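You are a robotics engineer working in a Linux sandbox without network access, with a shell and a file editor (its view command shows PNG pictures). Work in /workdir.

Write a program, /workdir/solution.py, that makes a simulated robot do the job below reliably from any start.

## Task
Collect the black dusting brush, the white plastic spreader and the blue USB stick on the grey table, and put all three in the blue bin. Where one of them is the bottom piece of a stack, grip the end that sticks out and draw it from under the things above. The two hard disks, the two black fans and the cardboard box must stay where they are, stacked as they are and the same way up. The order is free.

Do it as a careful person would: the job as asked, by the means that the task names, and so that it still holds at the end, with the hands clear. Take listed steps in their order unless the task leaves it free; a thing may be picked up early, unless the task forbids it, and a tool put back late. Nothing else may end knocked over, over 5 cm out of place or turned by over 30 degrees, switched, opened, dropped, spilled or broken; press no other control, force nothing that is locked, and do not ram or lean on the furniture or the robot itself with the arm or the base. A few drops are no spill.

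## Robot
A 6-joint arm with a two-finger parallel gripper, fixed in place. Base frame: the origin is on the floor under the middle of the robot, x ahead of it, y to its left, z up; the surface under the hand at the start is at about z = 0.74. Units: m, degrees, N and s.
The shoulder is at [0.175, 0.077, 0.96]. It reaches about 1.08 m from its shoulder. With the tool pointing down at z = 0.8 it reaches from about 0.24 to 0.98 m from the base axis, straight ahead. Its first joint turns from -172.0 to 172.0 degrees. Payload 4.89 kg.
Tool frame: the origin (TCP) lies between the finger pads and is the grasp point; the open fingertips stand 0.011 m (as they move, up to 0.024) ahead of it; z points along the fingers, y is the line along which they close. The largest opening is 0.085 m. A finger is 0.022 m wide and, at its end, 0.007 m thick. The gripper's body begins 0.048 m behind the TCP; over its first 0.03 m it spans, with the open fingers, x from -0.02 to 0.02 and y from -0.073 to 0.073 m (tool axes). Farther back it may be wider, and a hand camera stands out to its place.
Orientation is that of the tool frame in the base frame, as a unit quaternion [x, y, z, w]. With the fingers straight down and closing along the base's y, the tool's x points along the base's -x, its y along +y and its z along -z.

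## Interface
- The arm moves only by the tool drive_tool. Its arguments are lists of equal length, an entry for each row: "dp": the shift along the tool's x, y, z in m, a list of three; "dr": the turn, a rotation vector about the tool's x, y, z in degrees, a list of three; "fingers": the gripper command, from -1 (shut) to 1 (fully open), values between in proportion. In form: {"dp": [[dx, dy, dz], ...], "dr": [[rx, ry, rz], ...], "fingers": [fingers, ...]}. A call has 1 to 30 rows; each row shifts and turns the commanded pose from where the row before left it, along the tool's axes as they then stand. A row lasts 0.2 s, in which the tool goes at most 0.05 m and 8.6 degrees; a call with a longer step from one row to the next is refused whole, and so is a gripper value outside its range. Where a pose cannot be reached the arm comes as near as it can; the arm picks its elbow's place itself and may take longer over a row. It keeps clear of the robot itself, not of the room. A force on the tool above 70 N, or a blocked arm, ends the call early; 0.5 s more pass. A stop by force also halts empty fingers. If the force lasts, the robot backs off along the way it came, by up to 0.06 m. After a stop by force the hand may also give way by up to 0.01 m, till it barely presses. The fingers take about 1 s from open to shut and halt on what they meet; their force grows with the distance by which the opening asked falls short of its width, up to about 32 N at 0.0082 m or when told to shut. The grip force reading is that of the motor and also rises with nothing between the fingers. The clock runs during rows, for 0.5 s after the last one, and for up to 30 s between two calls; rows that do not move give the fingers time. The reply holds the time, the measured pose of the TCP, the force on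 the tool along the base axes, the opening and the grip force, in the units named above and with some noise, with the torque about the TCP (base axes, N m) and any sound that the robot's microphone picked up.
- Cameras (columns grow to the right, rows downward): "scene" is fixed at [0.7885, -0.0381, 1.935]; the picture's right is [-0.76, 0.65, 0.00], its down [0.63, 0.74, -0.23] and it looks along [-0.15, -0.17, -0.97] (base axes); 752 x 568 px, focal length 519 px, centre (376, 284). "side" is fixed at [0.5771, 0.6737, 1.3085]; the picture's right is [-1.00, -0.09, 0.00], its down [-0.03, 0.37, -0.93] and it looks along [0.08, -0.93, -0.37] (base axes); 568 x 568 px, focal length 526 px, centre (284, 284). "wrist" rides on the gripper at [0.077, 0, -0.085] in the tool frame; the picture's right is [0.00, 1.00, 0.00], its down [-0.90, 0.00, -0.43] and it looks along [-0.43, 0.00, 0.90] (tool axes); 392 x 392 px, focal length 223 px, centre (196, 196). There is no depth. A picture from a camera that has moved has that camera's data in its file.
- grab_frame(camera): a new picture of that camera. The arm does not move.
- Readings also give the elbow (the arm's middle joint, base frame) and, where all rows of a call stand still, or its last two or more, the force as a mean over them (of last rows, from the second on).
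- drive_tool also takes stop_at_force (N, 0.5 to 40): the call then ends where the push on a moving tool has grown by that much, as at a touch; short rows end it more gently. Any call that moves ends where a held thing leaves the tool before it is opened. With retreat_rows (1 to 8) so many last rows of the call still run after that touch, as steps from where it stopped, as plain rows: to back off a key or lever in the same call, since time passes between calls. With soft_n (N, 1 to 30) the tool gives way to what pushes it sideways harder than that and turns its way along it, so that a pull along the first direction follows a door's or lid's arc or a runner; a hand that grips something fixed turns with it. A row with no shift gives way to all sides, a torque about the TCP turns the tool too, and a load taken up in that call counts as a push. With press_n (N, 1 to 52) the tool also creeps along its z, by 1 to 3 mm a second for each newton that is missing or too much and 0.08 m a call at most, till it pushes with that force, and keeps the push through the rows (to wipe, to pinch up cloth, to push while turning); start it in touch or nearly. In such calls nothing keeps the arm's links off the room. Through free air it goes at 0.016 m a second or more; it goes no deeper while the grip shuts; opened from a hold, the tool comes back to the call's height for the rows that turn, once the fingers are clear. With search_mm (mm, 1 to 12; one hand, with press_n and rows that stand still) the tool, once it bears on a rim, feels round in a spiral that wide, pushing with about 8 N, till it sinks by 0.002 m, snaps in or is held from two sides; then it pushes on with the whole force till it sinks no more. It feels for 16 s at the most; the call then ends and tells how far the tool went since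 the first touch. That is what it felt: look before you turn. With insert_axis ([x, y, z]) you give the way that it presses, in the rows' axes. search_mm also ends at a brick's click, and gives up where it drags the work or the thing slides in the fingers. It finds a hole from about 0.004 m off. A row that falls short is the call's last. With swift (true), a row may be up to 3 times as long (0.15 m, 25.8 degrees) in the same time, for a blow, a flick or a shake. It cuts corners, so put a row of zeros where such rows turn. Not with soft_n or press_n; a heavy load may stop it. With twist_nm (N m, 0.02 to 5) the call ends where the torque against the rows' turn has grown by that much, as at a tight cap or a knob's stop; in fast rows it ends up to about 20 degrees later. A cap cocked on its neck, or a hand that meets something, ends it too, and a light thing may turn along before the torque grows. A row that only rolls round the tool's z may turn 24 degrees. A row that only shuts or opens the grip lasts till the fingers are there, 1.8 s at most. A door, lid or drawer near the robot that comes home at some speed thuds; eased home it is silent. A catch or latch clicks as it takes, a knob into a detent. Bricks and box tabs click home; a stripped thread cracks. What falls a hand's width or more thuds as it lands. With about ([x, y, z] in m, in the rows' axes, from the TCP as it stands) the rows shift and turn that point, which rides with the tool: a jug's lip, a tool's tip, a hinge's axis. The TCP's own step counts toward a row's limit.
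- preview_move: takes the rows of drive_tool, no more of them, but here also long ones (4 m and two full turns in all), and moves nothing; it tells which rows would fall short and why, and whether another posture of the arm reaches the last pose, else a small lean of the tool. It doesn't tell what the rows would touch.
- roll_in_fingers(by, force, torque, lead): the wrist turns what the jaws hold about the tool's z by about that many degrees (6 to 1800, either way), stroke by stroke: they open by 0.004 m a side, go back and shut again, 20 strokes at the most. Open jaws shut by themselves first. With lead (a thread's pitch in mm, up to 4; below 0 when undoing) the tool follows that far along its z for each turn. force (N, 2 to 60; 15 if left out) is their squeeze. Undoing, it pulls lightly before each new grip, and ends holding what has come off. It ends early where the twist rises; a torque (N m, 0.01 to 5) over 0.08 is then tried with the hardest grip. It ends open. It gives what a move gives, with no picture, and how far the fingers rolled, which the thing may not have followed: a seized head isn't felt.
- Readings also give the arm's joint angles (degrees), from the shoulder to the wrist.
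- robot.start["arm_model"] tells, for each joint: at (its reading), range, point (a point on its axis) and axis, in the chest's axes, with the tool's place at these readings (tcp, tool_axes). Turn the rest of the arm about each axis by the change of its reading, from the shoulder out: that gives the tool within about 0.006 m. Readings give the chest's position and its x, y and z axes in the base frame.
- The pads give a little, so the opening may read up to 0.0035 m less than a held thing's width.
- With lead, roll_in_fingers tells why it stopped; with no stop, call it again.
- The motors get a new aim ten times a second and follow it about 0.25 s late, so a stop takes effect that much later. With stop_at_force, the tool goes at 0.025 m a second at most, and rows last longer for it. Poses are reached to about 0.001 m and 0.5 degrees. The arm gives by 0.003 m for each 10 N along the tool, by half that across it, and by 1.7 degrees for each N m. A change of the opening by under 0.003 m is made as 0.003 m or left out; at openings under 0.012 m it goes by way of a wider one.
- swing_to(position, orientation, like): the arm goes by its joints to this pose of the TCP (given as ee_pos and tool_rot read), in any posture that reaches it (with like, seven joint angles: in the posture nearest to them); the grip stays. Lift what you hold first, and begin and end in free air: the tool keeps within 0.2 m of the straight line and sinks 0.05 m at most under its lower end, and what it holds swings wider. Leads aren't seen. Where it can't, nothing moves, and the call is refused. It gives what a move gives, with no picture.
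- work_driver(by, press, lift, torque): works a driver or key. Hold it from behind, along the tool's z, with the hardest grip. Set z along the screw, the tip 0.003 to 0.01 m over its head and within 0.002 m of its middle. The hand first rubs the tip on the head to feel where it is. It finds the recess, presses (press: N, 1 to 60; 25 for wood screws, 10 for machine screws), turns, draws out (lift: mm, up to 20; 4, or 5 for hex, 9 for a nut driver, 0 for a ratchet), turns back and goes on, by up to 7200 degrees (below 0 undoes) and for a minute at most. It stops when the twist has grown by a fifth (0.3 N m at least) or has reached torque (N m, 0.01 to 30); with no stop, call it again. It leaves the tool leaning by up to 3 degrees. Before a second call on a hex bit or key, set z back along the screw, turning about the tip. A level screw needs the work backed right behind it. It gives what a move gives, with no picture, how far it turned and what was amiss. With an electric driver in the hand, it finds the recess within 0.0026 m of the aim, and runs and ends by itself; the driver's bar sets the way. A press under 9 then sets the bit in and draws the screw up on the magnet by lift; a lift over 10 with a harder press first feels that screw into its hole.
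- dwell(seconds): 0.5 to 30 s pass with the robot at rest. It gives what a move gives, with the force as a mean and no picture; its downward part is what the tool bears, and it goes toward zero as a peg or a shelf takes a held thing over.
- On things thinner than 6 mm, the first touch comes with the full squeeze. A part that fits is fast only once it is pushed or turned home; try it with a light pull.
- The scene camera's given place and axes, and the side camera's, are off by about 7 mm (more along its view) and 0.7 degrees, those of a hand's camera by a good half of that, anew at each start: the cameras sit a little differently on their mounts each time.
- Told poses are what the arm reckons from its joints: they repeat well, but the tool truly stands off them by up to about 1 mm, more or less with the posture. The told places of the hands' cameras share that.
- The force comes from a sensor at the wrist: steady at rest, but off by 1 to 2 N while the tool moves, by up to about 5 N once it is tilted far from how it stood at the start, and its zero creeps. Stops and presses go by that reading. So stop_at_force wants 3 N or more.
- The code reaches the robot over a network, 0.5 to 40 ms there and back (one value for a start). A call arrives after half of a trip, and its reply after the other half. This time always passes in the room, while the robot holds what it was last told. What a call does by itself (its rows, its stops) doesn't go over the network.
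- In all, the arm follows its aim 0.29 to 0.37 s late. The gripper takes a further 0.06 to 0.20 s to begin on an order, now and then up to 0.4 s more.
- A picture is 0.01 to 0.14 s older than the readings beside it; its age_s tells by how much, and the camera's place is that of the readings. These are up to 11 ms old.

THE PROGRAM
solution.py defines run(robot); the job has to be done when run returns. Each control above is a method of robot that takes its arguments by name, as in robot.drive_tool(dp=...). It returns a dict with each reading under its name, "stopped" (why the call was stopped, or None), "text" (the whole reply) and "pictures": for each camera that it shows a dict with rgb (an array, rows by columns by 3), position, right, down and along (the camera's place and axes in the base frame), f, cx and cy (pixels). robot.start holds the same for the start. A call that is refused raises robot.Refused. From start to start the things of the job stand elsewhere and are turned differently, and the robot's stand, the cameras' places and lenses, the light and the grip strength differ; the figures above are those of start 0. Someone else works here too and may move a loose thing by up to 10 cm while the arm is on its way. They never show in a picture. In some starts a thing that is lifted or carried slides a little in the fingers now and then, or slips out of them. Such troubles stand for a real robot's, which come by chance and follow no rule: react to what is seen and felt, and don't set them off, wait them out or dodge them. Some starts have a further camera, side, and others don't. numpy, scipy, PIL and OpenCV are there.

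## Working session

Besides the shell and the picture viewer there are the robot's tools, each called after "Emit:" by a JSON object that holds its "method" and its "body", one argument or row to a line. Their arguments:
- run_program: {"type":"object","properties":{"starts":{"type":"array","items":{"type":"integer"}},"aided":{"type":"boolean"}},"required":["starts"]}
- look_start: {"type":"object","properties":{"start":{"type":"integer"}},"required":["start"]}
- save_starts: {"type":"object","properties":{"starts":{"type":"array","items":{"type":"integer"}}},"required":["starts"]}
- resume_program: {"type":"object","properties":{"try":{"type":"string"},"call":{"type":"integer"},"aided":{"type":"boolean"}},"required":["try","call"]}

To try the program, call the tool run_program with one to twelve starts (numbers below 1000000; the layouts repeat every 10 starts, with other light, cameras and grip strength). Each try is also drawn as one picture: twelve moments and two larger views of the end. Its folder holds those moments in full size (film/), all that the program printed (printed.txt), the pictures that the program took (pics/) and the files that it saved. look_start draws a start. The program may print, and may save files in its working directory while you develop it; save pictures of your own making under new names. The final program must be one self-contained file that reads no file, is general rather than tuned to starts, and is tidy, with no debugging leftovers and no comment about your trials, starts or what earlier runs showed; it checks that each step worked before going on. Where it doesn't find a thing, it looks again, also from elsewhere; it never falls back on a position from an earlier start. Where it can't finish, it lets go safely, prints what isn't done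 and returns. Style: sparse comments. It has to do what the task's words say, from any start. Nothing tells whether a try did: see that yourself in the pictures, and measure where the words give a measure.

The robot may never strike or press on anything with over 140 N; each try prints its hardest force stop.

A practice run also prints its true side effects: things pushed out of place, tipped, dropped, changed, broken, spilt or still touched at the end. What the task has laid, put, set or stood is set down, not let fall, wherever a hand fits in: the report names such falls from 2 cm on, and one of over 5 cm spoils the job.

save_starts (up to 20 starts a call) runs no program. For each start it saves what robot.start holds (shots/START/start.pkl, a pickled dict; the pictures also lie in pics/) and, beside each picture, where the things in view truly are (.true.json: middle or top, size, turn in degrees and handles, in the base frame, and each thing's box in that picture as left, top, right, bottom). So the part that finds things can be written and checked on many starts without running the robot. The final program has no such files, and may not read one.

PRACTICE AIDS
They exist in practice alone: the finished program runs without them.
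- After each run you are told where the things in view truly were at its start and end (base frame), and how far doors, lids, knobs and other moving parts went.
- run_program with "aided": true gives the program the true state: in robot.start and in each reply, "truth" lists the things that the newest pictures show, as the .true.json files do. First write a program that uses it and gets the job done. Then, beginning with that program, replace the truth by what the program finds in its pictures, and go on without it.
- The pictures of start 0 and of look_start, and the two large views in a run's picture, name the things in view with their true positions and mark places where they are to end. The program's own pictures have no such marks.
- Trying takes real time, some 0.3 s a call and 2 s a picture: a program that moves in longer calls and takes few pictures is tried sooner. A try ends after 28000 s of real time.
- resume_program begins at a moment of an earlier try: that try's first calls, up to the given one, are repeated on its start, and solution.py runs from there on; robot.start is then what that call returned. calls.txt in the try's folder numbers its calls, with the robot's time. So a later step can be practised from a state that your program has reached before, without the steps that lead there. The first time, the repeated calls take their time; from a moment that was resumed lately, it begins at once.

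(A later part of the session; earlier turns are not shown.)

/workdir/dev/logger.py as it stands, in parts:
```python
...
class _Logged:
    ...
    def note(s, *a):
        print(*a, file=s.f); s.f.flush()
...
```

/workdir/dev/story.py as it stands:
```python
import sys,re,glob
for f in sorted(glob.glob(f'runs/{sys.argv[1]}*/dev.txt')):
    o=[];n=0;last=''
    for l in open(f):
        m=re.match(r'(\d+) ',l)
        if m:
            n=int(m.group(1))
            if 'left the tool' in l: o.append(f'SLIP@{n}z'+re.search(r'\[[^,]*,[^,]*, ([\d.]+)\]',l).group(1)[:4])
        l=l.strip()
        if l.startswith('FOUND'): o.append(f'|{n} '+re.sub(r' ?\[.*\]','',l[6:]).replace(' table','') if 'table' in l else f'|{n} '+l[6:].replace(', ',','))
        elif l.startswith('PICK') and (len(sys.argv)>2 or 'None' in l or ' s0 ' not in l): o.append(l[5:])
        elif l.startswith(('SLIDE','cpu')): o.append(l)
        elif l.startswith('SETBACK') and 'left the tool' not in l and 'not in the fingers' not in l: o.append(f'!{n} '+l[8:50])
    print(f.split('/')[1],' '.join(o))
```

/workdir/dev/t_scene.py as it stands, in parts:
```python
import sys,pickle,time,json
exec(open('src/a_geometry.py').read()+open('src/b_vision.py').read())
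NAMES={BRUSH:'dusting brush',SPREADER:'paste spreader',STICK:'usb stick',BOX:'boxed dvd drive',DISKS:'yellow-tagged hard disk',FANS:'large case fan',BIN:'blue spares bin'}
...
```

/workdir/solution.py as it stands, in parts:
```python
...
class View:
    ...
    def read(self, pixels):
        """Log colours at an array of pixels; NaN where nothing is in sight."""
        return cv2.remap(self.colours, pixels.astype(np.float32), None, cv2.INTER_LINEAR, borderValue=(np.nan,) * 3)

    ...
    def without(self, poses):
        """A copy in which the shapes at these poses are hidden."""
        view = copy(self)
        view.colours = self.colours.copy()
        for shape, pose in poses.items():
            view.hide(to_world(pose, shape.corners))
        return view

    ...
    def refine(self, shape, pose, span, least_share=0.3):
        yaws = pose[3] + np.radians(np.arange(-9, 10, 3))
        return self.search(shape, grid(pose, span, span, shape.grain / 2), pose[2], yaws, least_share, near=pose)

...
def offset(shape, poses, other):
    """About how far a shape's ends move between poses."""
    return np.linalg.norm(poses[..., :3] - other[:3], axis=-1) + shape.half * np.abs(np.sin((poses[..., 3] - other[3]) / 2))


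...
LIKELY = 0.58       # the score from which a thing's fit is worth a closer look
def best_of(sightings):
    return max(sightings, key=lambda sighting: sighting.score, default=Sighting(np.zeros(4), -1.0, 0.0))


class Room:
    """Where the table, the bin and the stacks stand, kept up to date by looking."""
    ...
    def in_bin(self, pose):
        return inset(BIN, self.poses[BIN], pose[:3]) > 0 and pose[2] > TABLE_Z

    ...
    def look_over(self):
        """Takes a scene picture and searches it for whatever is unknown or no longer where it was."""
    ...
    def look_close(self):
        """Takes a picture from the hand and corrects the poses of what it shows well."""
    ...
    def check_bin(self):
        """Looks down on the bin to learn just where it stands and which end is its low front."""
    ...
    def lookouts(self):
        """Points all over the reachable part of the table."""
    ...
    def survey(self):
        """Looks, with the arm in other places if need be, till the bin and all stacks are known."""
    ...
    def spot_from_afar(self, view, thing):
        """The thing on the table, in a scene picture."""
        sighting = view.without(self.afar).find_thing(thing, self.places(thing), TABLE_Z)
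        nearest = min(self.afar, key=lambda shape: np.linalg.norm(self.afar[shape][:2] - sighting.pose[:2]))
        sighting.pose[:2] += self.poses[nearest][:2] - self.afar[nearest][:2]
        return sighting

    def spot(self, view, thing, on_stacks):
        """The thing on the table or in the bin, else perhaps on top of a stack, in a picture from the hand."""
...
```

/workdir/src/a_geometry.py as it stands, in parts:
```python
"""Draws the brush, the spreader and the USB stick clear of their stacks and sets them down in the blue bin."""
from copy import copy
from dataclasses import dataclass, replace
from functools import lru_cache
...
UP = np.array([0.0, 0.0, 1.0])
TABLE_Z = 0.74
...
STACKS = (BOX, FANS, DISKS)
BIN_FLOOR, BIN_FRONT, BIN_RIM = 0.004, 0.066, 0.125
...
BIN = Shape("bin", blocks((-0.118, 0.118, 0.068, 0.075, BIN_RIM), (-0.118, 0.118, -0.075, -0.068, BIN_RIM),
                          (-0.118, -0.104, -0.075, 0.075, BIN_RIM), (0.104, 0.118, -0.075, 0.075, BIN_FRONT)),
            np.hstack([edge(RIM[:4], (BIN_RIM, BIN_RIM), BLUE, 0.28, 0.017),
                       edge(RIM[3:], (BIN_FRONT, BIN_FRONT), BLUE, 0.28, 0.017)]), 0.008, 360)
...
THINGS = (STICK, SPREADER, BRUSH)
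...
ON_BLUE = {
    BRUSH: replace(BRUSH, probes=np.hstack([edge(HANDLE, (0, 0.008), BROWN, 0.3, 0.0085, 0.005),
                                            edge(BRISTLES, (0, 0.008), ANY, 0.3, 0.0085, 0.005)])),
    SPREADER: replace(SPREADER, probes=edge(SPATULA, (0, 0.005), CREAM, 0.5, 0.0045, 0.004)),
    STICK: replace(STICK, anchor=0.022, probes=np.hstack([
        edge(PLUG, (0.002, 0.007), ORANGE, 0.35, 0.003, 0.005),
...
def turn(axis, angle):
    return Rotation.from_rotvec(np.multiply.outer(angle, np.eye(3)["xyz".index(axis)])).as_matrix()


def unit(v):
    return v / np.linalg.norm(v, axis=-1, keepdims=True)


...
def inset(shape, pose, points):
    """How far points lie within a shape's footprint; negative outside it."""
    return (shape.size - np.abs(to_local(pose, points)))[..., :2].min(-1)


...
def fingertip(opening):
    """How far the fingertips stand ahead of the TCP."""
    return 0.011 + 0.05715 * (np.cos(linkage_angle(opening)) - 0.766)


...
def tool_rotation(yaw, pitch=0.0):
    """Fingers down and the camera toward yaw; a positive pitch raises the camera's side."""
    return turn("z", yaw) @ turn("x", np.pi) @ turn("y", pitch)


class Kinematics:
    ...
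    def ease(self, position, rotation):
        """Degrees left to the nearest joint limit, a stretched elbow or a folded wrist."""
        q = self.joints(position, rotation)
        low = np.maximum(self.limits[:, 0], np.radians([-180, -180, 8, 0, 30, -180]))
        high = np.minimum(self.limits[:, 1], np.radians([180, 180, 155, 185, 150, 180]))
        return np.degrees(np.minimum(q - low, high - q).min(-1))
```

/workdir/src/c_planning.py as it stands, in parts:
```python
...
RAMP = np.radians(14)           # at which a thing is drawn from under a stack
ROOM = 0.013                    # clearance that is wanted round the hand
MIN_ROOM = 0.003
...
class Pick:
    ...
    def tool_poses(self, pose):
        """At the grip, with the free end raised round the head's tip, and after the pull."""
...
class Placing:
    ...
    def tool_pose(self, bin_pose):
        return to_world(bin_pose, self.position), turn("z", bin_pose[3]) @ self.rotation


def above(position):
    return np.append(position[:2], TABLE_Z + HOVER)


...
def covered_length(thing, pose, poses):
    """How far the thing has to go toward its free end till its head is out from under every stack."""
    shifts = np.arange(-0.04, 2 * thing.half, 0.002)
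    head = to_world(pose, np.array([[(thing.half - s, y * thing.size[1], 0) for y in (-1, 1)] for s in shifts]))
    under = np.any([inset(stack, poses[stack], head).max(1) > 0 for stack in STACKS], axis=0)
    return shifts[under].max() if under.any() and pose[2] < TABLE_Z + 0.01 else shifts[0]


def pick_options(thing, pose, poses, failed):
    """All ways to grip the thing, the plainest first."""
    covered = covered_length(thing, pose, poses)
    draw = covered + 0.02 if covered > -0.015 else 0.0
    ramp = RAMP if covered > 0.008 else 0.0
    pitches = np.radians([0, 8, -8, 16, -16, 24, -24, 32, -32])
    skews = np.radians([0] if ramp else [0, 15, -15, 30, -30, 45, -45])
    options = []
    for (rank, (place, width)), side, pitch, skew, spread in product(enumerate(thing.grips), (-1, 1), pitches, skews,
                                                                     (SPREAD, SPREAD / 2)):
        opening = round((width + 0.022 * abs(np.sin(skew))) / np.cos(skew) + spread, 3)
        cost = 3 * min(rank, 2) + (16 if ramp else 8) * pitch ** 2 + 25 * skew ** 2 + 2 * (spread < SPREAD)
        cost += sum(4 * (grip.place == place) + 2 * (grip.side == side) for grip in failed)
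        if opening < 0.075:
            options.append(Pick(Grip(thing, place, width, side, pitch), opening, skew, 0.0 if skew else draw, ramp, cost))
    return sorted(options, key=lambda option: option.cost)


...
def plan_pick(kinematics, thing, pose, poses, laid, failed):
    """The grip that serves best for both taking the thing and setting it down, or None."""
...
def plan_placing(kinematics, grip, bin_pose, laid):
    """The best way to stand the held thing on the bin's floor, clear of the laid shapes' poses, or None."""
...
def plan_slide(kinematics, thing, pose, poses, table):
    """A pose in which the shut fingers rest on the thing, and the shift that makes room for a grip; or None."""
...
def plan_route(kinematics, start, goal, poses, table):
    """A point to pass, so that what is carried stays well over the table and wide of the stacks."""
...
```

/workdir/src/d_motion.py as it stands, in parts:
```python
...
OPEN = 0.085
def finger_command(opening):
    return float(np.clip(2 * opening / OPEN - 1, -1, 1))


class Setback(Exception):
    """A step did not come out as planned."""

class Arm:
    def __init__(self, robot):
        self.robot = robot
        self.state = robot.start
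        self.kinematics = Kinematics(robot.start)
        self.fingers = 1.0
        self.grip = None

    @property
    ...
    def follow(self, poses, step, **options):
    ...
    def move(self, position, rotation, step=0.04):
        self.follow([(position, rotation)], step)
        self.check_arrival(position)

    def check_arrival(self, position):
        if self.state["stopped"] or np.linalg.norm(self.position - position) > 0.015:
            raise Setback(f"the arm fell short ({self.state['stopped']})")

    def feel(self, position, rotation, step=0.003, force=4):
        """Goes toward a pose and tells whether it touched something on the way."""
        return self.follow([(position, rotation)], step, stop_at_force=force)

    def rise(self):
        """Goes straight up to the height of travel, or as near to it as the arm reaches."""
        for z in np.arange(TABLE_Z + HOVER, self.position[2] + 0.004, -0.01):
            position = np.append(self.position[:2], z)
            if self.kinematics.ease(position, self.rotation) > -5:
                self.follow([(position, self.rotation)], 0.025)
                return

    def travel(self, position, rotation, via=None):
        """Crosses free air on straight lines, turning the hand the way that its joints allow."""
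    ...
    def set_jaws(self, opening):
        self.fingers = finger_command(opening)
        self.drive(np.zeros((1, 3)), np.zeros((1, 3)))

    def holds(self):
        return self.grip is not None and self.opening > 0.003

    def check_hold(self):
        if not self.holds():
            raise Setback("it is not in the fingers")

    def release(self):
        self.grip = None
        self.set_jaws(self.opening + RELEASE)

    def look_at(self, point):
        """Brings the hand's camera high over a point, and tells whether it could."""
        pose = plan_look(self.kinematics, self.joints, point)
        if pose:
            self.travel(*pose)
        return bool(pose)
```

```bash
cd /workdir && python3 - <<'EOF'
s=open('src/c_planning.py').read()
s=s.replace("[0, 15, -15, 30, -30, 45, -45]","[0, 12, -12, 24, -24, 35, -35, 45, -45]")
open('src/c_planning.py','w').write(s)
s=open('src/d_motion.py').read()
s=s.replace('''        if self.state["stopped"] or np.linalg.norm(self.position - position) > 0.015:
            raise Setback(f"the arm fell short ({self.state['stopped']})")
''','''        if self.grip:
            self.check_hold()
        if self.state["stopped"] or np.linalg.norm(self.position - position) > 0.015:
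            raise Setback("the arm fell short")
''')
s=s.replace('''        return self.grip is not None and self.opening > 0.003
''','''        return self.grip is not None and self.opening > 0.003 and "left the tool" not in str(self.state["stopped"])
''')
open('src/d_motion.py','w').write(s)
s=open('src/a_geometry.py').read()
s=s.replace("from copy import copy\n","from collections import Counter\nfrom copy import copy\n")
open('src/a_geometry.py','w').write(s)
EOF
cat > src/f_job.py <<'EOF'


# ---------------------------------------------------------------- the job

TRIES = 16
REPEATS = 6         # of one and the same setback


class Job:
    def __init__(self, robot):
        self.arm = Arm(robot)
        self.room = Room(self.arm)
        self.setbacks = (Setback, robot.Refused)
        self.seen = {}          # the pose at which each thing was last seen
        self.hints = {}         # the point at which to look for it first
        self.failed = {}        # the grips that were tried on it where it lies
        self.laid = set()       # the things that were set down in the bin
        self.lifted_at = None   # the tool's pose where what it holds left the ground

    def obstacles(self, thing):
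        return {**self.room.poses, **{other: pose for other, pose in self.seen.items() if other is not thing}}

    def taken_floor(self):
        return [(thing, pose) for thing, pose in self.seen.items() if self.room.in_bin(pose)]

    def get_bearings(self):
        room = self.room
        if BIN not in room.checked:
            view = room.survey()
            for thing in set(THINGS) - set(self.hints):
                sighting = room.spot_from_afar(view, thing)
                if sighting.score > thing.clear:
                    self.hints[thing] = sighting.pose[:3]
            room.check_bin()

    def scene_hint(self, thing):
        sighting = self.room.spot_from_afar(self.room.look_over(), thing)
        return [sighting.pose[:3]] if sighting.score > LIKELY else []

    def places_to_look(self, thing):
        """Points at which to look for a thing, the likeliest first."""
        hints = [self.hints[thing]] if thing in self.hints else []
        yield from hints
        yield from self.scene_hint(thing)
        yield self.room.poses[BIN][:3]
        for hint in hints:
            yield from hint + 0.13 * turn("z", np.arange(4) * np.pi / 2)[..., 0]
        for point in self.room.lookouts():
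            yield point
            yield from self.scene_hint(thing)

    def look_for(self, thing, point, on_stacks):
        room = self.room
        if inset(BIN, room.poses[BIN], point) > 0:
            point = room.poses[BIN][:3]
        if not self.arm.look_at(np.append(point[:2], TABLE_Z)):
            return best_of([])
        return room.spot(room.look_close(), thing, on_stacks)

    def unmoved(self, thing, pose):
        return thing in self.seen and offset(thing, pose, self.seen[thing]) < 0.01

    def find(self, thing):
        """Looks from ever new places till the thing shows clearly; else gives its likeliest pose."""
        sightings, looked = [], []
        for point in self.places_to_look(thing):
            if any(np.linalg.norm((point - before)[:2]) < 0.03 for before in looked):
                continue
            sightings.append(self.look_for(thing, point, bool(looked)))
            looked.append(point)
            if sightings[-1].score > LIKELY and np.linalg.norm((sightings[-1].pose[:3] - point)[:2]) > 0.08:
                sightings.append(self.look_for(thing, sightings[-1].pose[:3], True))
            pose = sightings[-1].pose
            expected = self.room.in_bin(pose) if thing in self.laid else self.unmoved(thing, pose)
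            if sightings[-1].score > (LIKELY if expected else thing.clear):
                return pose
        best = best_of(sightings)
        if best.score < LIKELY:
            raise DeadEnd("it is nowhere to be seen")
        return best.pose

    def come_down(self, position, rotation):
        """Goes over a pose and down till just short of it."""
        arm = self.arm
        arm.travel(above(position), rotation)
        if arm.feel(position + 0.016 * UP, rotation, 0.005, 6):
            raise Setback("the hand met something on its way down")

    def slide_clear(self, thing, pose):
        """Presses the shut fingers on a thing that leaves them no room, and slides it to where they have some."""
        arm, poses = self.arm, self.obstacles(thing)
        free = covered_length(thing, pose, poses) < COVERED
        slide = free and plan_slide(arm.kinematics, thing, pose, poses, self.room.table)
        if not slide:
            raise DeadEnd("the hand has no room to take it")
        position, rotation, shift = slide
        arm.set_jaws(0.0)
        self.come_down(position, rotation)
        if not arm.feel(position - 0.012 * UP, rotation, 0.002):
            raise Setback("the fingers did not come down on it")
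        arm.follow([(arm.position + shift, rotation)], 0.004, press_n=4)

    def last_look(self, thing, pose):
        """The thing's pose as it shows between the open fingers, or None."""
        room = self.room
        if room.in_bin(pose):
            sighting = room.view("wrist").refine(ON_BLUE[thing], pose, 0.008)
        else:
            higher = {shape: at for shape, at in room.poses.items() if at[2] + shape.height > pose[2] + 0.003}
            sighting = room.view("wrist").without(higher).refine(thing, pose, 0.01)
        return sighting.pose if sighting.score > LIKELY and offset(thing, sighting.pose, pose) < 0.012 else None

    def take(self, pick, pose, by_feel):
        """Grips the thing, draws it out and lifts it. By feel, it goes on where the thing shows badly or lies high."""
        arm, grip = self.arm, pick.grip
        arm.fingers = finger_command(pick.opening)
        self.come_down(*pick.tool_poses(pose)[0])
        close_up = self.last_look(grip.thing, pose)
        if close_up is None and not by_feel:
            raise Setback("it is no longer between the fingers")
        pose = pose if close_up is None else close_up
        position, rotation = pick.tool_poses(pose)[0]
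        arm.move(position + 0.016 * UP, rotation, 0.005)
        touched = arm.feel(position - 0.009 * UP, rotation, 0.002)
        # The fingertips advance as they shut.
        advance = (fingertip(arm.opening) - fingertip(grip.width)) * rotation[2, 2]
        error = arm.position[2] + advance + 0.0008 - position[2]
        if not touched or error > (0.012 if by_feel else 0.004):
            raise Setback("the fingers did not come down beside it")
        gripped, raised, drawn = pick.tool_poses(pose + (0, 0, error, 0))
        arm.move(*gripped)
        self.lifted_at = gripped
        arm.grasp(grip)
        if pick.ramp:
            arm.move(*raised, 0.004)
        if pick.draw:
            # A brisk pull leaves what lies on top behind, where a slow one takes it along.
            arm.move(*drawn, 0.045 if pick.ramp else 0.01)
            self.lifted_at = drawn
        arm.rise()
        arm.check_hold()

    def carry(self, position, rotation):
        arm, room = self.arm, self.room
        goal = above(position)
        arm.travel(goal, rotation, plan_route(arm.kinematics, arm.position, goal, room.poses, room.table))

    def lower_into_bin(self):
        """Brings the held thing to rest on the bin's floor."""
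        arm, room = self.arm, self.room
        just_checked = BIN not in room.checked
        self.get_bearings()
        placing = plan_placing(arm.kinematics, arm.grip, room.poses[BIN], self.taken_floor())
        if not placing:
            raise Setback("the hand finds no way into the bin")
        self.carry(*placing.tool_pose(room.poses[BIN]))
        room.look_close()
        if BIN not in room.checked and not just_checked:
            raise Setback("the bin has moved")
        position, rotation = placing.tool_pose(room.poses[BIN])
        arm.move(position + (BIN_RIM + 0.015) * UP, rotation)
        for force in (4, 6):
            if arm.feel(position - 0.01 * UP, rotation, 0.005, force) and arm.position[2] - position[2] < 0.02:
                return
            arm.check_hold()
        room.checked.discard(BIN)
        raise Setback("it did not come to rest on the bin's floor")

    def put(self):
        arm, thing = self.arm, self.arm.grip.thing
        for tries_left in (2, 1, 0):
            try:
                self.lower_into_bin()
                break
            except self.setbacks:
                if not (tries_left and arm.holds()):
                    raise
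                arm.rise()
                arm.check_hold()
        arm.release()
        self.laid.add(thing)

    def clear_hand(self):
        """Sets whatever is still held back where it was lifted, and raises the open hand."""
        arm = self.arm
        if arm.holds() and np.linalg.norm(arm.position - self.lifted_at[0]) > 0.05:
            with suppress(*self.setbacks):
                arm.rise()
                self.carry(*self.lifted_at)
        if arm.holds():
            arm.feel(np.append(arm.position[:2], TABLE_Z), arm.rotation, 0.005)
            arm.release()
        arm.grip = None
        arm.rise()
        if arm.fingers < 1:
            arm.set_jaws(OPEN)

    def attempt(self, thing):
        """Finds the thing and tells whether it lies set down in the bin; if not, takes the next step to that end."""
        arm, room = self.arm, self.room
        self.get_bearings()
        pose = self.find(thing)
        if not self.unmoved(thing, pose):
            self.failed[thing] = []
        self.seen[thing], self.hints[thing] = pose, pose[:3]
        if thing in self.laid and room.in_bin(pose):
            return True
        self.laid.discard(thing)
        failed = self.failed[thing]
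        pick = plan_pick(arm.kinematics, thing, pose, self.obstacles(thing), self.taken_floor(), failed)
        if not pick:
            self.slide_clear(thing, pose)
            return False
        failed.append(pick.grip)
        try:
            self.take(pick, pose, len(failed) > 1 or room.in_bin(pose))
            self.put()
        finally:
            if not arm.holds():
                self.hints[thing] = arm.position
        return False

    def collect(self, thing):
        """Works till the thing is seen in the bin where it was set down; else tells what went wrong."""
        troubles, trouble = Counter(), "it does not stay in the bin"
        for _ in range(TRIES):
            try:
                if self.attempt(thing):
                    return None
            except self.setbacks as setback:
                trouble = str(setback)
                troubles[trouble] += REPEATS // 2 if isinstance(setback, DeadEnd) else 1
                print(f"{thing.name}: {trouble}")
            self.clear_hand()
            if troubles[trouble] >= REPEATS:
                break
        return trouble

    def has_strayed(self, thing):
        """Whether a thing that was set down in the bin shows outside it again."""
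        with suppress(*self.setbacks):
            for point in self.scene_hint(thing):
                sighting = self.look_for(thing, point, False)
                self.hints[thing] = point
                return sighting.score > thing.clear and not self.room.in_bin(sighting.pose)
        return False


def run(robot):
    job = Job(robot)
    troubles = {thing: job.collect(thing) for thing in THINGS}
    for thing in THINGS:
        if not troubles[thing] and job.has_strayed(thing):
            troubles[thing] = job.collect(thing)
    for thing, trouble in troubles.items():
        if trouble:
            print(f"Not done: the {thing.name} has not been set down in the bin; {trouble}.")
    if not any(troubles.values()):
        print("Done: all three lie in the bin.")
EOF
python3 - <<'EOF'
s=open('src/a_geometry.py').read()
s=s.replace("from copy import copy\n","from contextlib import suppress\nfrom copy import copy\n")
open('src/a_geometry.py','w').write(s)
s=open('src/c_planning.py').read()
s=s.replace("ROOM = 0.013 ","COVERED = 0.008                 # the length from which it counts as lying under one\nROOM = 0.013 ").replace("covered > 0.008","covered > COVERED")
open('src/c_planning.py','w').write(s)
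s=open('src/d_motion.py').read()
s=s.replace('''class Arm:''','''class DeadEnd(Setback):
    """No way on was found."""


class Arm:''')
s=s.replace('''    def release(self):''','''    def grasp(self, grip):
        self.grip = grip
        self.set_jaws(0.0)
        self.check_hold()
        if self.opening > grip.width + 0.008:
            raise Setback("it sits askew in the fingers")

    def release(self):''')
open('src/d_motion.py','w').write(s)
EOF
cat > dev/dropper.py <<'EOF'


_rng = None; _dropped = set(); _lower = Job.lower_into_bin
def _drop(job):
    global _rng
    arm, room, thing = job.arm, job.room, job.arm.grip.thing
    if thing in _dropped or thing not in _WHICH: return _lower(job)
    _dropped.add(thing)
    _rng = _rng or np.random.default_rng(int(_L.start['pictures']['scene']['rgb'].sum()) + _SEED)
    b = room.poses[BIN]; position, rotation = plan_placing(arm.kinematics, arm.grip, b, job.taken_floor()).tool_pose(b)
    if _MODE == 'bin': position = position + turn('z', b[3]) @ (*_rng.uniform(-1, 1, 2) * (.04, .03), 0)
    elif _MODE == 'rim': position = position + unit((arm.position - position) * (1, 1, 0)) * _rng.uniform(.05, .15)
    else:
        s = STACKS[_rng.integers(3)]; rotation = tool_rotation(_rng.uniform(0, 6.28)); a = _rng.uniform(0, 6.28)
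        position = room.poses[s][:3] + _rng.uniform(.02, .11) * np.array([np.cos(a), np.sin(a), 0])
        if arm.kinematics.ease(above(position), rotation) < 5: rotation = arm.rotation
    job.carry(position, rotation); arm.set_jaws(arm.opening + .012); arm.set_jaws(0.0); _L.note('  SETBACK DROP'); arm.check_hold()
Job.lower_into_bin = _drop
EOF
cat > dev/build.sh <<'EOF'
#!/bin/bash
# build.sh [log | MODE SEED WHICH]
cd /workdir; cat src/*.py > solution.py
[ -n "$1" ] && cat dev/logger.py >> solution.py
[ -n "$2" ] && { cat dev/dropper.py; echo "_MODE, _SEED, _WHICH = '$1', $2, ${3:-THINGS}"; } >> solution.py
python3 -c "import solution" && wc -l solution.py; rm -rf __pycache__
EOF
chmod +x dev/build.sh; dev/build.sh bin 1
```

```text
1318 solution.py
```

Emit:
{"method": "run_program", "body": {
  "starts": [0,1,3,4,8,9],
  "aided": true
}}

```text
start 0: the program ran to its end; ended at 662 s after 308 calls; force stops 0; side effects: dust brush was dropped, not set down; usb stick was dropped, not set down; dusting brush was let fall 16 cm into its place; usb stick was let fall 16 cm into its place; picture: runs/014_start0/film.png
truly, at the start (base frame, m): dusting brush middle [0.692, -0.467, 0.744], turned -135.0 degrees; blue spares bin middle [0.955, -0.114, 0.802], turned -87.0 degrees; paste spreader middle [0.53, -0.29, 0.743], turned -135.0 degrees; usb stick middle [0.403, -0.559, 0.744], turned -135.0 degrees; white-tagged hard disk middle [0.601, -0.559, 0.779], turned -135.0 degrees; yellow-tagged hard disk middle [0.601, -0.558, 0.753], turned -135.0 degrees; large case fan middle [0.474, -0.346, 0.753], turned -135.0 degrees; small case fan middle [0.474, -0.347, 0.776], turned -135.0 degrees; boxed dvd drive middle [0.318, -0.643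, 0.767], turned -135.0 degrees; small fan rotor middle [0.474, -0.347, 0.777], turned to 0.0 degrees (shut 0.0, open 360.0); large fan rotor middle [0.474, -0.346, 0.754], turned to 0.0 degrees (shut 0.0, open 360.0)
truly, at the end (base frame, m): dusting brush middle [0.983, -0.126, 0.753], turned 165.0 degrees; blue spares bin middle [0.955, -0.114, 0.802], turned -87.0 degrees; paste spreader middle [0.972, -0.114, 0.746], turned 85.0 degrees; usb stick middle [0.989, -0.163, 0.753], turned -148.0 degrees; white-tagged hard disk middle [0.601, -0.559, 0.779], turned -135.0 degrees; yellow-tagged hard disk middle [0.601, -0.558, 0.753], turned -135.0 degrees; large case fan middle [0.473, -0.347, 0.752], turned -135.0 degrees; small case fan middle [0.473, -0.348, 0.775], turned -135.0 degrees; boxed dvd drive middle [0.318, -0.643, 0.767], turned -135.0 degrees; computer mouse middle [0.601, -0.106, 0.759], turned -135.0 degrees
truly, parts that move: small fan rotor turns from 0 (shut) to 360 (open) degrees: 0 at the start, 0 to 0 on the way, 0 at the end; large fan rotor turns from 0 (shut) to 360 (open) degrees: 0 at the start, 0 to 0 on the way, -0 at the end
USB stick: it is not in the fingers
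USB stick: it is no longer between the fingers
USB stick: the arm fell short
USB stick: the arm fell short
USB stick: the arm fell short
USB stick: the arm fell short
USB stick: the arm fell short
USB stick: the arm fell short
spreader: it is not in the fingers
spreader: it is not in the fingers
spreader: it is no longer between the fingers
dusting brush: it is not in the fingers
dusting brush: it is not in the fingers
dusting brush: the fingers did not come down beside it
dusting brush: the fingers did not come down beside it
dusting brush: the fingers did not come down beside it
dusting brush: the fingers did not come down beside it
dusting brush: the fingers did not come down beside it
dusting brush: the fingers did not come down beside it
Not done: the USB stick has not been set down in the bin; the arm fell short.
Not done: the dusting brush has not been set down in the bin; the fingers did not come down beside it.

start 1: the program ran to its end; ended at 407 s after 180 calls; force stops 0; side effects: spares bin was pushed out of place; dust brush was dropped, not set down; dusting brush was let fall 13 cm into its place; picture: runs/014_start1/film.png
truly, at the start (base frame, m): dusting brush middle [0.763, -0.467, 0.744], turned -135.0 degrees; blue spares bin middle [1.011, -0.114, 0.802], turned 34.0 degrees; paste spreader middle [0.601, -0.29, 0.743], turned -135.0 degrees; usb stick middle [0.474, -0.559, 0.744], turned -135.0 degrees; white-tagged hard disk middle [0.672, -0.559, 0.779], turned -135.0 degrees; yellow-tagged hard disk middle [0.671, -0.558, 0.753], turned -135.0 degrees; large case fan middle [0.544, -0.346, 0.753], turned -135.0 degrees; small case fan middle [0.544, -0.347, 0.776], turned -135.0 degrees; boxed dvd drive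 middle [0.389, -0.643, 0.767], turned -135.0 degrees; small fan rotor middle [0.544, -0.347, 0.777], turned to 0.0 degrees (shut 0.0, open 360.0); large fan rotor middle [0.544, -0.346, 0.754], turned to 0.0 degrees (shut 0.0, open 360.0)
truly, at the end (base frame, m): dusting brush middle [0.95, -0.006, 0.756], turned 104.0 degrees; blue spares bin middle [0.96, -0.014, 0.802], turned 48.0 degrees; paste spreader middle [0.953, -0.008, 0.748], turned -141.0 degrees; usb stick middle [0.967, -0.021, 0.748], turned -160.0 degrees; white-tagged hard disk middle [0.672, -0.559, 0.779], turned -135.0 degrees; yellow-tagged hard disk middle [0.671, -0.558, 0.753], turned -135.0 degrees; large case fan middle [0.544, -0.346, 0.752], turned -135.0 degrees; small case fan middle [0.543, -0.347, 0.775], turned -135.0 degrees; boxed dvd drive middle [0.389, -0.643, 0.767], turned -135.0 degrees; small fan rotor middle [0.543, -0.347, 0.776], turned to 0.0 degrees (shut 0.0, open 360.0)
truly, parts that move: small fan rotor turns from 0 (shut) to 360 (open) degrees: 0 at the start, 0 to 0 on the way, 0 at the end; large fan rotor turns from 0 (shut) to 360 (open) degrees: 0 at the start, 0 to 0 on the way, -0 at the end
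USB stick: it is no longer between the fingers
USB stick: it is not in the fingers
USB stick: the hand met something on its way down
spreader: it is not in the fingers
spreader: the hand met something on its way down
spreader: the hand met something on its way down
spreader: the hand met something on its way down
spreader: the hand met something on its way down
spreader: the hand met something on its way down
dusting brush: it is not in the fingers
Done: all three lie in the bin.

start 3: the program ran to its end; ended at 953 s after 404 calls; force stops 0; side effects: dust brush was dropped, not set down; usb stick was dropped, not set down; dusting brush was let fall 16 cm into its place; usb stick was let fall 16 cm into its place; picture: runs/014_start3/film.png
truly, at the start (base frame, m): dusting brush middle [0.763, -0.397, 0.744], turned -135.0 degrees; blue spares bin middle [0.929, 0.03, 0.802], turned -94.0 degrees; paste spreader middle [0.6, -0.22, 0.743], turned -135.0 degrees; usb stick middle [0.474, -0.488, 0.744], turned -135.0 degrees; white-tagged hard disk middle [0.672, -0.488, 0.779], turned -135.0 degrees; yellow-tagged hard disk middle [0.671, -0.488, 0.753], turned -135.0 degrees; large case fan middle [0.544, -0.276, 0.753], turned -135.0 degrees; small case fan middle [0.544, -0.276, 0.776], turned -135.0 degrees; boxed dvd drive middle [0.389, -0.573, 0.767], turned -135.0 degrees
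truly, at the end (base frame, m): dusting brush middle [0.95, 0.097, 0.748], turned -5.0 degrees; blue spares bin middle [0.944, 0.075, 0.802], turned -100.0 degrees; paste spreader middle [0.903, 0.05, 0.746], turned 170.0 degrees; usb stick middle [0.962, 0.035, 0.753], turned 174.0 degrees; white-tagged hard disk middle [0.672, -0.488, 0.779], turned -135.0 degrees; yellow-tagged hard disk middle [0.671, -0.488, 0.753], turned -135.0 degrees; large case fan middle [0.543, -0.278, 0.752], turned -135.0 degrees; small case fan middle [0.542, -0.278, 0.775], turned -135.0 degrees; boxed dvd drive middle [0.389, -0.573, 0.767], turned -135.0 degrees; computer mouse middle [0.672, -0.035, 0.759], turned -135.0 degrees; small fan rotor middle [0.542, -0.278, 0.776], turned to 0.0 degrees (shut 0.0, open 360.0); large fan rotor middle [0.543, -0.278, 0.753], turned to 0.0 degrees (shut 0.0, open 360.0)
truly, parts that move: small fan rotor turns from 0 (shut) to 360 (open) degrees: 0 at the start, 0 to 0 on the way, 0 at the end; large fan rotor turns from 0 (shut) to 360 (open) degrees: 0 at the start, 0 to 0 on the way, 0 at the end
USB stick: it is not in the fingers
USB stick: it is no longer between the fingers
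USB stick: the arm fell short
USB stick: the arm fell short
USB stick: the arm fell short
USB stick: the arm fell short
USB stick: the arm fell short
USB stick: the arm fell short
spreader: it is not in the fingers
dusting brush: it is not in the fingers
Not done: the USB stick has not been set down in the bin; the arm fell short.
Not done: the dusting brush has not been set down in the bin; it is not in the fingers.

start 4: the program ran to its end; ended at 539 s after 262 calls; force stops 0; side effects: spares bin was pushed out of place; spreader was dropped, not set down; usb stick was dropped, not set down; paste spreader was let fall 17 cm into its place; usb stick was let fall 16 cm into its place; picture: runs/014_start4/film.png
truly, at the start (base frame, m): dusting brush middle [0.728, -0.432, 0.744], turned -135.0 degrees; blue spares bin middle [0.967, 0.022, 0.802], turned 14.0 degrees; paste spreader middle [0.565, -0.255, 0.743], turned -135.0 degrees; usb stick middle [0.439, -0.523, 0.744], turned -135.0 degrees; white-tagged hard disk middle [0.637, -0.523, 0.779], turned -135.0 degrees; yellow-tagged hard disk middle [0.636, -0.523, 0.753], turned -135.0 degrees; large case fan middle [0.509, -0.311, 0.753], turned -135.0 degrees; small case fan middle [0.509, -0.311, 0.776], turned -135.0 degrees; boxed dvd drive middle [0.354, -0.608, 0.767], turned -135.0 degrees; computer mouse middle [0.636, -0.071, 0.759], turned -135.0 degrees
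truly, at the end (base frame, m): dusting brush middle [1.035, 0.029, 0.749], turned -121.0 degrees; blue spares bin middle [1.025, 0.03, 0.802], turned 6.0 degrees; paste spreader middle [1.007, 0.043, 0.747], turned -79.0 degrees; usb stick middle [1.061, 0.035, 0.748], turned 65.0 degrees; white-tagged hard disk middle [0.637, -0.523, 0.779], turned -135.0 degrees; yellow-tagged hard disk middle [0.636, -0.523, 0.753], turned -135.0 degrees; large case fan middle [0.508, -0.313, 0.752], turned -135.0 degrees; small case fan middle [0.507, -0.314, 0.775], turned -135.0 degrees; boxed dvd drive middle [0.354, -0.608, 0.767], turned -135.0 degrees; small fan rotor middle [0.507, -0.314, 0.776], turned to -0.0 degrees (shut 0.0, open 360.0); large fan rotor middle [0.508, -0.313, 0.753], turned to 0.0 degrees (shut 0.0, open 360.0)
truly, parts that move: small fan rotor turns from 0 (shut) to 360 (open) degrees: 0 at the start, 0 to 0 on the way, -0 at the end; large fan rotor turns from 0 (shut) to 360 (open) degrees: 0 at the start, 0 to 0.1 on the way, 0 at the end
USB stick: it is not in the fingers
USB stick: it is not in the fingers
USB stick: the arm fell short
USB stick: the arm fell short
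USB stick: the arm fell short
USB stick: the arm fell short
USB stick: the arm fell short
USB stick: the arm fell short
spreader: it is not in the fingers
spreader: the hand met something on its way down
spreader: the hand has no room to take it
spreader: the hand has no room to take it
dusting brush: it is not in the fingers
Not done: the USB stick has not been set down in the bin; the arm fell short.
Not done: the spreader has not been set down in the bin; the hand has no room to take it.

start 8: the program ran to its end; ended at 545 s after 227 calls; force stops 0; side effects: dust brush was dropped, not set down; dusting brush was let fall 14 cm into its place; picture: runs/014_start8/film.png
truly, at the start (base frame, m): dusting brush middle [0.786, 0.303, 0.744], turned -45.0 degrees; blue spares bin middle [0.583, 0.685, 0.802], turned 113.0 degrees; paste spreader middle [0.609, 0.141, 0.743], turned -45.0 degrees; usb stick middle [0.877, 0.014, 0.744], turned -45.0 degrees; white-tagged hard disk middle [0.877, 0.212, 0.779], turned -45.0 degrees; yellow-tagged hard disk middle [0.876, 0.212, 0.753], turned -45.0 degrees; large case fan middle [0.665, 0.085, 0.753], turned -45.0 degrees; small case fan middle [0.665, 0.085, 0.776], turned -45.0 degrees; boxed dvd drive middle [0.962, -0.071, 0.767], turned -45.0 degrees; computer mouse middle [0.424, 0.212, 0.759], turned -45.0 degrees
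truly, at the end (base frame, m): dusting brush middle [0.587, 0.653, 0.748], turned 164.0 degrees; blue spares bin middle [0.574, 0.655, 0.802], turned 113.0 degrees; paste spreader middle [0.496, 0.591, 0.746], turned 122.0 degrees; usb stick middle [0.487, 0.637, 0.748], turned 122.0 degrees; white-tagged hard disk middle [0.877, 0.212, 0.779], turned -45.0 degrees; yellow-tagged hard disk middle [0.876, 0.212, 0.753], turned -45.0 degrees; large case fan middle [0.666, 0.084, 0.752], turned -45.0 degrees; small case fan middle [0.666, 0.084, 0.775], turned -45.0 degrees; boxed dvd drive middle [0.962, -0.071, 0.767], turned -45.0 degrees
truly, parts that move: small fan rotor turns from 0 (shut) to 360 (open) degrees: 0 at the start, 0 to 0 on the way, -0 at the end; large fan rotor turns from 0 (shut) to 360 (open) degrees: 0 at the start, -0.1 to 0 on the way, 0 at the end
USB stick: it is not in the fingers
USB stick: it is not in the fingers
spreader: it is not in the fingers
spreader: it is not in the fingers
spreader: the fingers did not come down beside it
dusting brush: it is not in the fingers
dusting brush: the fingers did not come down beside it
dusting brush: the fingers did not come down beside it
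dusting brush: it is not in the fingers
Done: all three lie in the bin.

start 9: the program ran to its end; ended at 637 s after 258 calls; force stops 0; side effects: dust brush was dropped, not set down; dusting brush was let fall 16 cm into its place; picture: runs/014_start9/film.png
truly, at the start (base frame, m): dusting brush middle [0.692, -0.467, 0.744], turned -135.0 degrees; blue spares bin middle [0.871, -0.313, 0.802], turned 174.0 degrees; paste spreader middle [0.53, -0.29, 0.743], turned -135.0 degrees; usb stick middle [0.403, -0.559, 0.744], turned -135.0 degrees; white-tagged hard disk middle [0.601, -0.559, 0.779], turned -135.0 degrees; yellow-tagged hard disk middle [0.601, -0.558, 0.753], turned -135.0 degrees; large case fan middle [0.474, -0.346, 0.753], turned -135.0 degrees; small case fan middle [0.474, -0.347, 0.776], turned -135.0 degrees; boxed dvd drive middle [0.318, -0.643, 0.767], turned -135.0 degrees; small fan rotor middle [0.474, -0.347, 0.777], turned to 0.0 degrees (shut 0.0, open 360.0)
truly, at the end (base frame, m): dusting brush middle [0.885, -0.345, 0.753], turned -84.0 degrees; blue spares bin middle [0.87, -0.327, 0.802], turned 173.0 degrees; paste spreader middle [0.901, -0.338, 0.746], turned -154.0 degrees; usb stick middle [0.845, -0.411, 0.748], turned -142.0 degrees; white-tagged hard disk middle [0.601, -0.559, 0.779], turned -135.0 degrees; yellow-tagged hard disk middle [0.601, -0.558, 0.753], turned -135.0 degrees; large case fan middle [0.473, -0.347, 0.752], turned -135.0 degrees; small case fan middle [0.472, -0.347, 0.775], turned -135.0 degrees; boxed dvd drive middle [0.318, -0.643, 0.767], turned -135.0 degrees; computer mouse middle [0.601, -0.106, 0.759], turned -135.0 degrees; small fan rotor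 middle [0.472, -0.347, 0.776], turned to 0.0 degrees (shut 0.0, open 360.0); large fan rotor middle [0.473, -0.347, 0.753], turned to 0.1 degrees (shut 0.0, open 360.0)
truly, parts that move: small fan rotor turns from 0 (shut) to 360 (open) degrees: 0 at the start, 0 to 0 on the way, 0 at the end; large fan rotor turns from 0 (shut) to 360 (open) degrees: 0 at the start, 0 to 0.1 on the way, 0.1 at the end
USB stick: it is not in the fingers
USB stick: the hand met something on its way down
spreader: it is not in the fingers
spreader: it is not in the fingers
dusting brush: it is not in the fingers
Not done: the dusting brush has not been set down in the bin; it is not in the fingers.
```

```bash
cd /workdir && python3 dev/story.py 014 p | sed -E 's/ o0\.[0-9]+ d0\.[0-9]+//g; s/the hand met something on its way down/MET/g; s/the fingers did not come down beside it/HIGH/g; s/the arm fell short/SHORT/g; s/it is no longer between the fingers/GONE/g; s/SLIDE True/SL/g; s/None //g' | cut -c1-1250
```

```text
014_start0 |5 USB -0.009 -1 p16 s0 c0.6 !18 DROP |23 USB BIN [-6,47] -0 SL |70 USB -0.009 -1 p16 s0 c0.6 !73 GONE !89 SHORT !103 SHORT !117 SHORT !131 SHORT !145 SHORT !159 SHORT |161 spr -0.017 -1 p8 s0 c0.3 SLIP@173z0.93 |176 spr -0.017 -1 p8 s0 c0.2 SLIP@185z0.91 |189 spr -0.017 -1 p8 s0 c0.2 !193 GONE |197 spr -0.017 -1 p8 s0 c0.2 SLIP@210z0.78 |215 spr BIN [-16,6] -121 laid |217 dus -0.028 -1 p24 s0 c1.4 SLIP@228z0.91 |232 dus -0.028 -1 p24 s0 c1.4 !244 DROP |247 dus BIN [-26,15] -18 -0.028 -1 p24 s-24 c7.8 !254 HIGH |258 dus BIN [-27,13] -18 -0.028 -1 p24 s-24 c13.8 !264 HIGH |268 dus BIN [-27,13] -18 -0.028 -1 p24 s-24 c19.8 !274 HIGH |278 dus BIN [-27,13] -19 -0.01 +1 p-24 s-12 c10.5 !284 HIGH |288 dus BIN [-26,15] -18 -0.045 -1 p32 s-24 c17.9 !295 HIGH |299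 dus BIN [-27,13] -18 -0.028 -1 p24 s-24 c27.8 !305 HIGH cpu 92
014_start1 |6 USB -0.009 -1 p16 s0 c0.6 !10 GONE |14 USB -0.009 -1 p16 s0 c0.6 !26 DROP |29 USB BIN [41,-30] 32 -0.009 -1 p24 s24 c7.8 !31 MET |35 USB BIN [37,-31] 32 -0.009 -1 p24 s35 c12.7 |53 USB BIN [-27,2] 61 laid |55 spr -0.017 -1 p16 s0 c1.2 !69 DROP |72 spr BIN [51,-20] 31 -0.017 -1 p16 s35 c12.0 !74 MET |78 spr BIN [47,-20] 31 -0.017 -1 p24 s24 c11.8 !80 MET |84 spr BIN [46,-20] 31 -0.017 -1 p24 s24 c5.8 !86 MET |90 spr BIN [45,-20] 31 -0.017 -1 p24 s24 c11.8 !92 MET |96 spr BIN [46,-21] 31 -0.017 -1 p24 s24 c5.8 !98 MET |102 spr BIN [46,-20] 32 -0.017 -1 p24 s24 c11.8 |120 spr BIN [-20,1] 61 laid |122 dus -0.028 -1 p24 s0 c1.4 !136 DROP |139 dus BIN [-65,15] -30 -0.01 -1 p32 s0 c10.5 !153 it did not come to rest on the bin's floor !162 it did not come to rest on the bin's floor |175 dus BIN [-10,0] 147 laid cpu 40
014_start3 |5 USB -0.009 -1 p16 s0 c0.6 !18 DROP |23 USB BIN [-16,49] -11 SL |33 USB BIN [-16,47] -7 SL |42 USB BIN [-15,52] -19 SL |51 USB BIN [-15,50] -11 SL |60 USB BIN [-15,49] -7 SL |104 USB -0.009 -1 p16 s0 c0.6 !107 GONE !126 SHORT !140 SHORT !154 SHORT !168 SHORT !182 SHORT !196 SHORT |198 spr -0.017 -1 p8 s0 c0.3 !212 DROP |215 spr BIN [-36,-26] 124 -0.017 -1 p24 s-35 c10.7 |234 spr BIN [29,5] -39 laid |236 dus -0.028 -1 p8 s0 c0.2 !250 DROP |253 dus BIN [-16,-20] -179 SL |263 dus BIN [0,-20] -179 SL |273 dus BIN [0,-30] -175 SL |283 dus BIN [0,-23] -176 SL |293 dus BIN [0,-30] -174 SL |303 dus BIN [0,-23] -175 SL |313 dus BIN [-1,-29] -173 SL |323 dus BIN [-1,-22] -173 SL |333 dus BIN [-1,-30] -173 SL |343 dus BIN [-1,-22] -175 SL |353 dus BIN [-1,-30] -175 SL |363 dus BIN [-1,-22] -175 SL |373 dus BIN [0,-31] -175 SL |383 dus BIN [1,-22] -175 SL |393 dus BIN [0,-30] -174 SL cpu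 136
014_start4 |5 USB -0.009 -1 p16 s0 c0.6 SLIP@15z0.93 |18 USB -0.018 +1 p16 s0 c3.6 !32 DROP !55 SHORT !77 SHORT !99 SHORT !121 SHORT !143 SHORT !165 SHORT |167 spr -0.017 -1 p8 s0 c0.3 !181 DROP |184 spr BIN [-25,-47] 6 SL |194 spr BIN [-13,-26] 6 SL |204 spr BIN [-14,21] -3 -0.017 -1 p24 s-45 c18.8 !206 MET |213 spr BIN [-9,26] -175 SL |223 spr BIN [-8,18] -174 SLIDE False !223 the hand has no room to take it |225 spr BIN [-8,18] -174 SLIDE False !225 the hand has no room to take it |227 dus -0.028 -1 p24 s0 c1.4 SLIP@238z0.93 |241 dus -0.028 -1 p8 s0 c0.2 |259 dus BIN [-24,-10] 143 laid cpu 100
014_start8 |5 USB -0.009 -1 p16 s0 c0.6 !18 DROP |21 USB BIN [-7,0] 36 -0.009 -1 p8 s0 c0.2 SLIP@30z0.93 |33 USB BIN [-5,9] 34 -0.009 +1 p8 s0 c2.2 |51 USB BIN [40,-22] -53 laid |53 spr -0.017 -1 p8 s0 c0.3 !67 DROP |70 spr BIN [-51,-30] 162 SL |80 spr BIN [-45,-4] 162 -0.017 -1 p16 s-24 c5.0 SLIP@89z0.86 |93 spr BIN [-44,2] 118 -0.017 +1 p8 s0 c0.2 !99 HIGH |103 spr BIN [-36,2] 118 -0.028 -1 p16 s-12 c4.7 |122 spr BIN [53,9] -40 laid |124 dus -0.028 -1 p8 s0 c0.2 !137 DROP |140 dus BIN [-54,-35] -173 SL |150 dus BIN [-30,-8] -173 -0.028 -1 p8 s-45 c15.6 !156 HIGH |160 dus BIN [-35,-9] -173 -0.028 -1 p8 s-45 c21.6 !166 HIGH |170 dus BIN [-35,-9] -173 SL |180 dus BIN [-22,-15] -174 0.032 +1 p24 s35 c18.7 SLIP@189z0.82 |193 dus BIN [-36,5] -158 SL |204 dus BIN [-6,4] -157 -0.01 -1 p16 s24 c11.0 |222 dus BIN [-30,8] -39 laid cpu 51
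014_start9 |5 USB -0.009 -1 p16 s0 c0.6 !18 DROP |21 USB BIN [-30,-8] -77 -0.009 -1 p16 s12 c1.7 !23 MET |27 USB BIN [-28,-10] -81 -0.018 -1 p8 s0 c5.2 |45 USB BIN [44,9] -49 laid |47 spr -0.017 -1 p8 s0 c0.3 SLIP@59z0.93 |62 spr 0.029 -1 p24 s-12 c8.5 SLIP@71z0.82 |74 spr -0.017 -1 p32 s-12 c7.6 |92 spr BIN [-29,15] -56 laid |94 dus -0.028 -1 p24 s0 c1.4 !107 DROP |110 dus BIN [-24,40] 5 SL |120 dus BIN [-25,14] 14 SL |130 dus BIN [2,16] 12 SL |140 dus BIN [1,26] 11 SL |150 dus BIN [3,16] 13 SL |160 dus BIN [3,25] 11 SL |170 dus BIN [1,22] 11 SL |179 dus BIN [0,15] 11 SL |189 dus BIN [-1,24] 11 SL |199 dus BIN [-2,17] 11 SL |209 dus BIN [-3,9] 10 SL |219 dus BIN [-4,17] 11 SL |229 dus BIN [-5,14] 11 SL |239 dus BIN [4,15] 12 SL |249 dus BIN [1,24] 11 SL cpu 73
```

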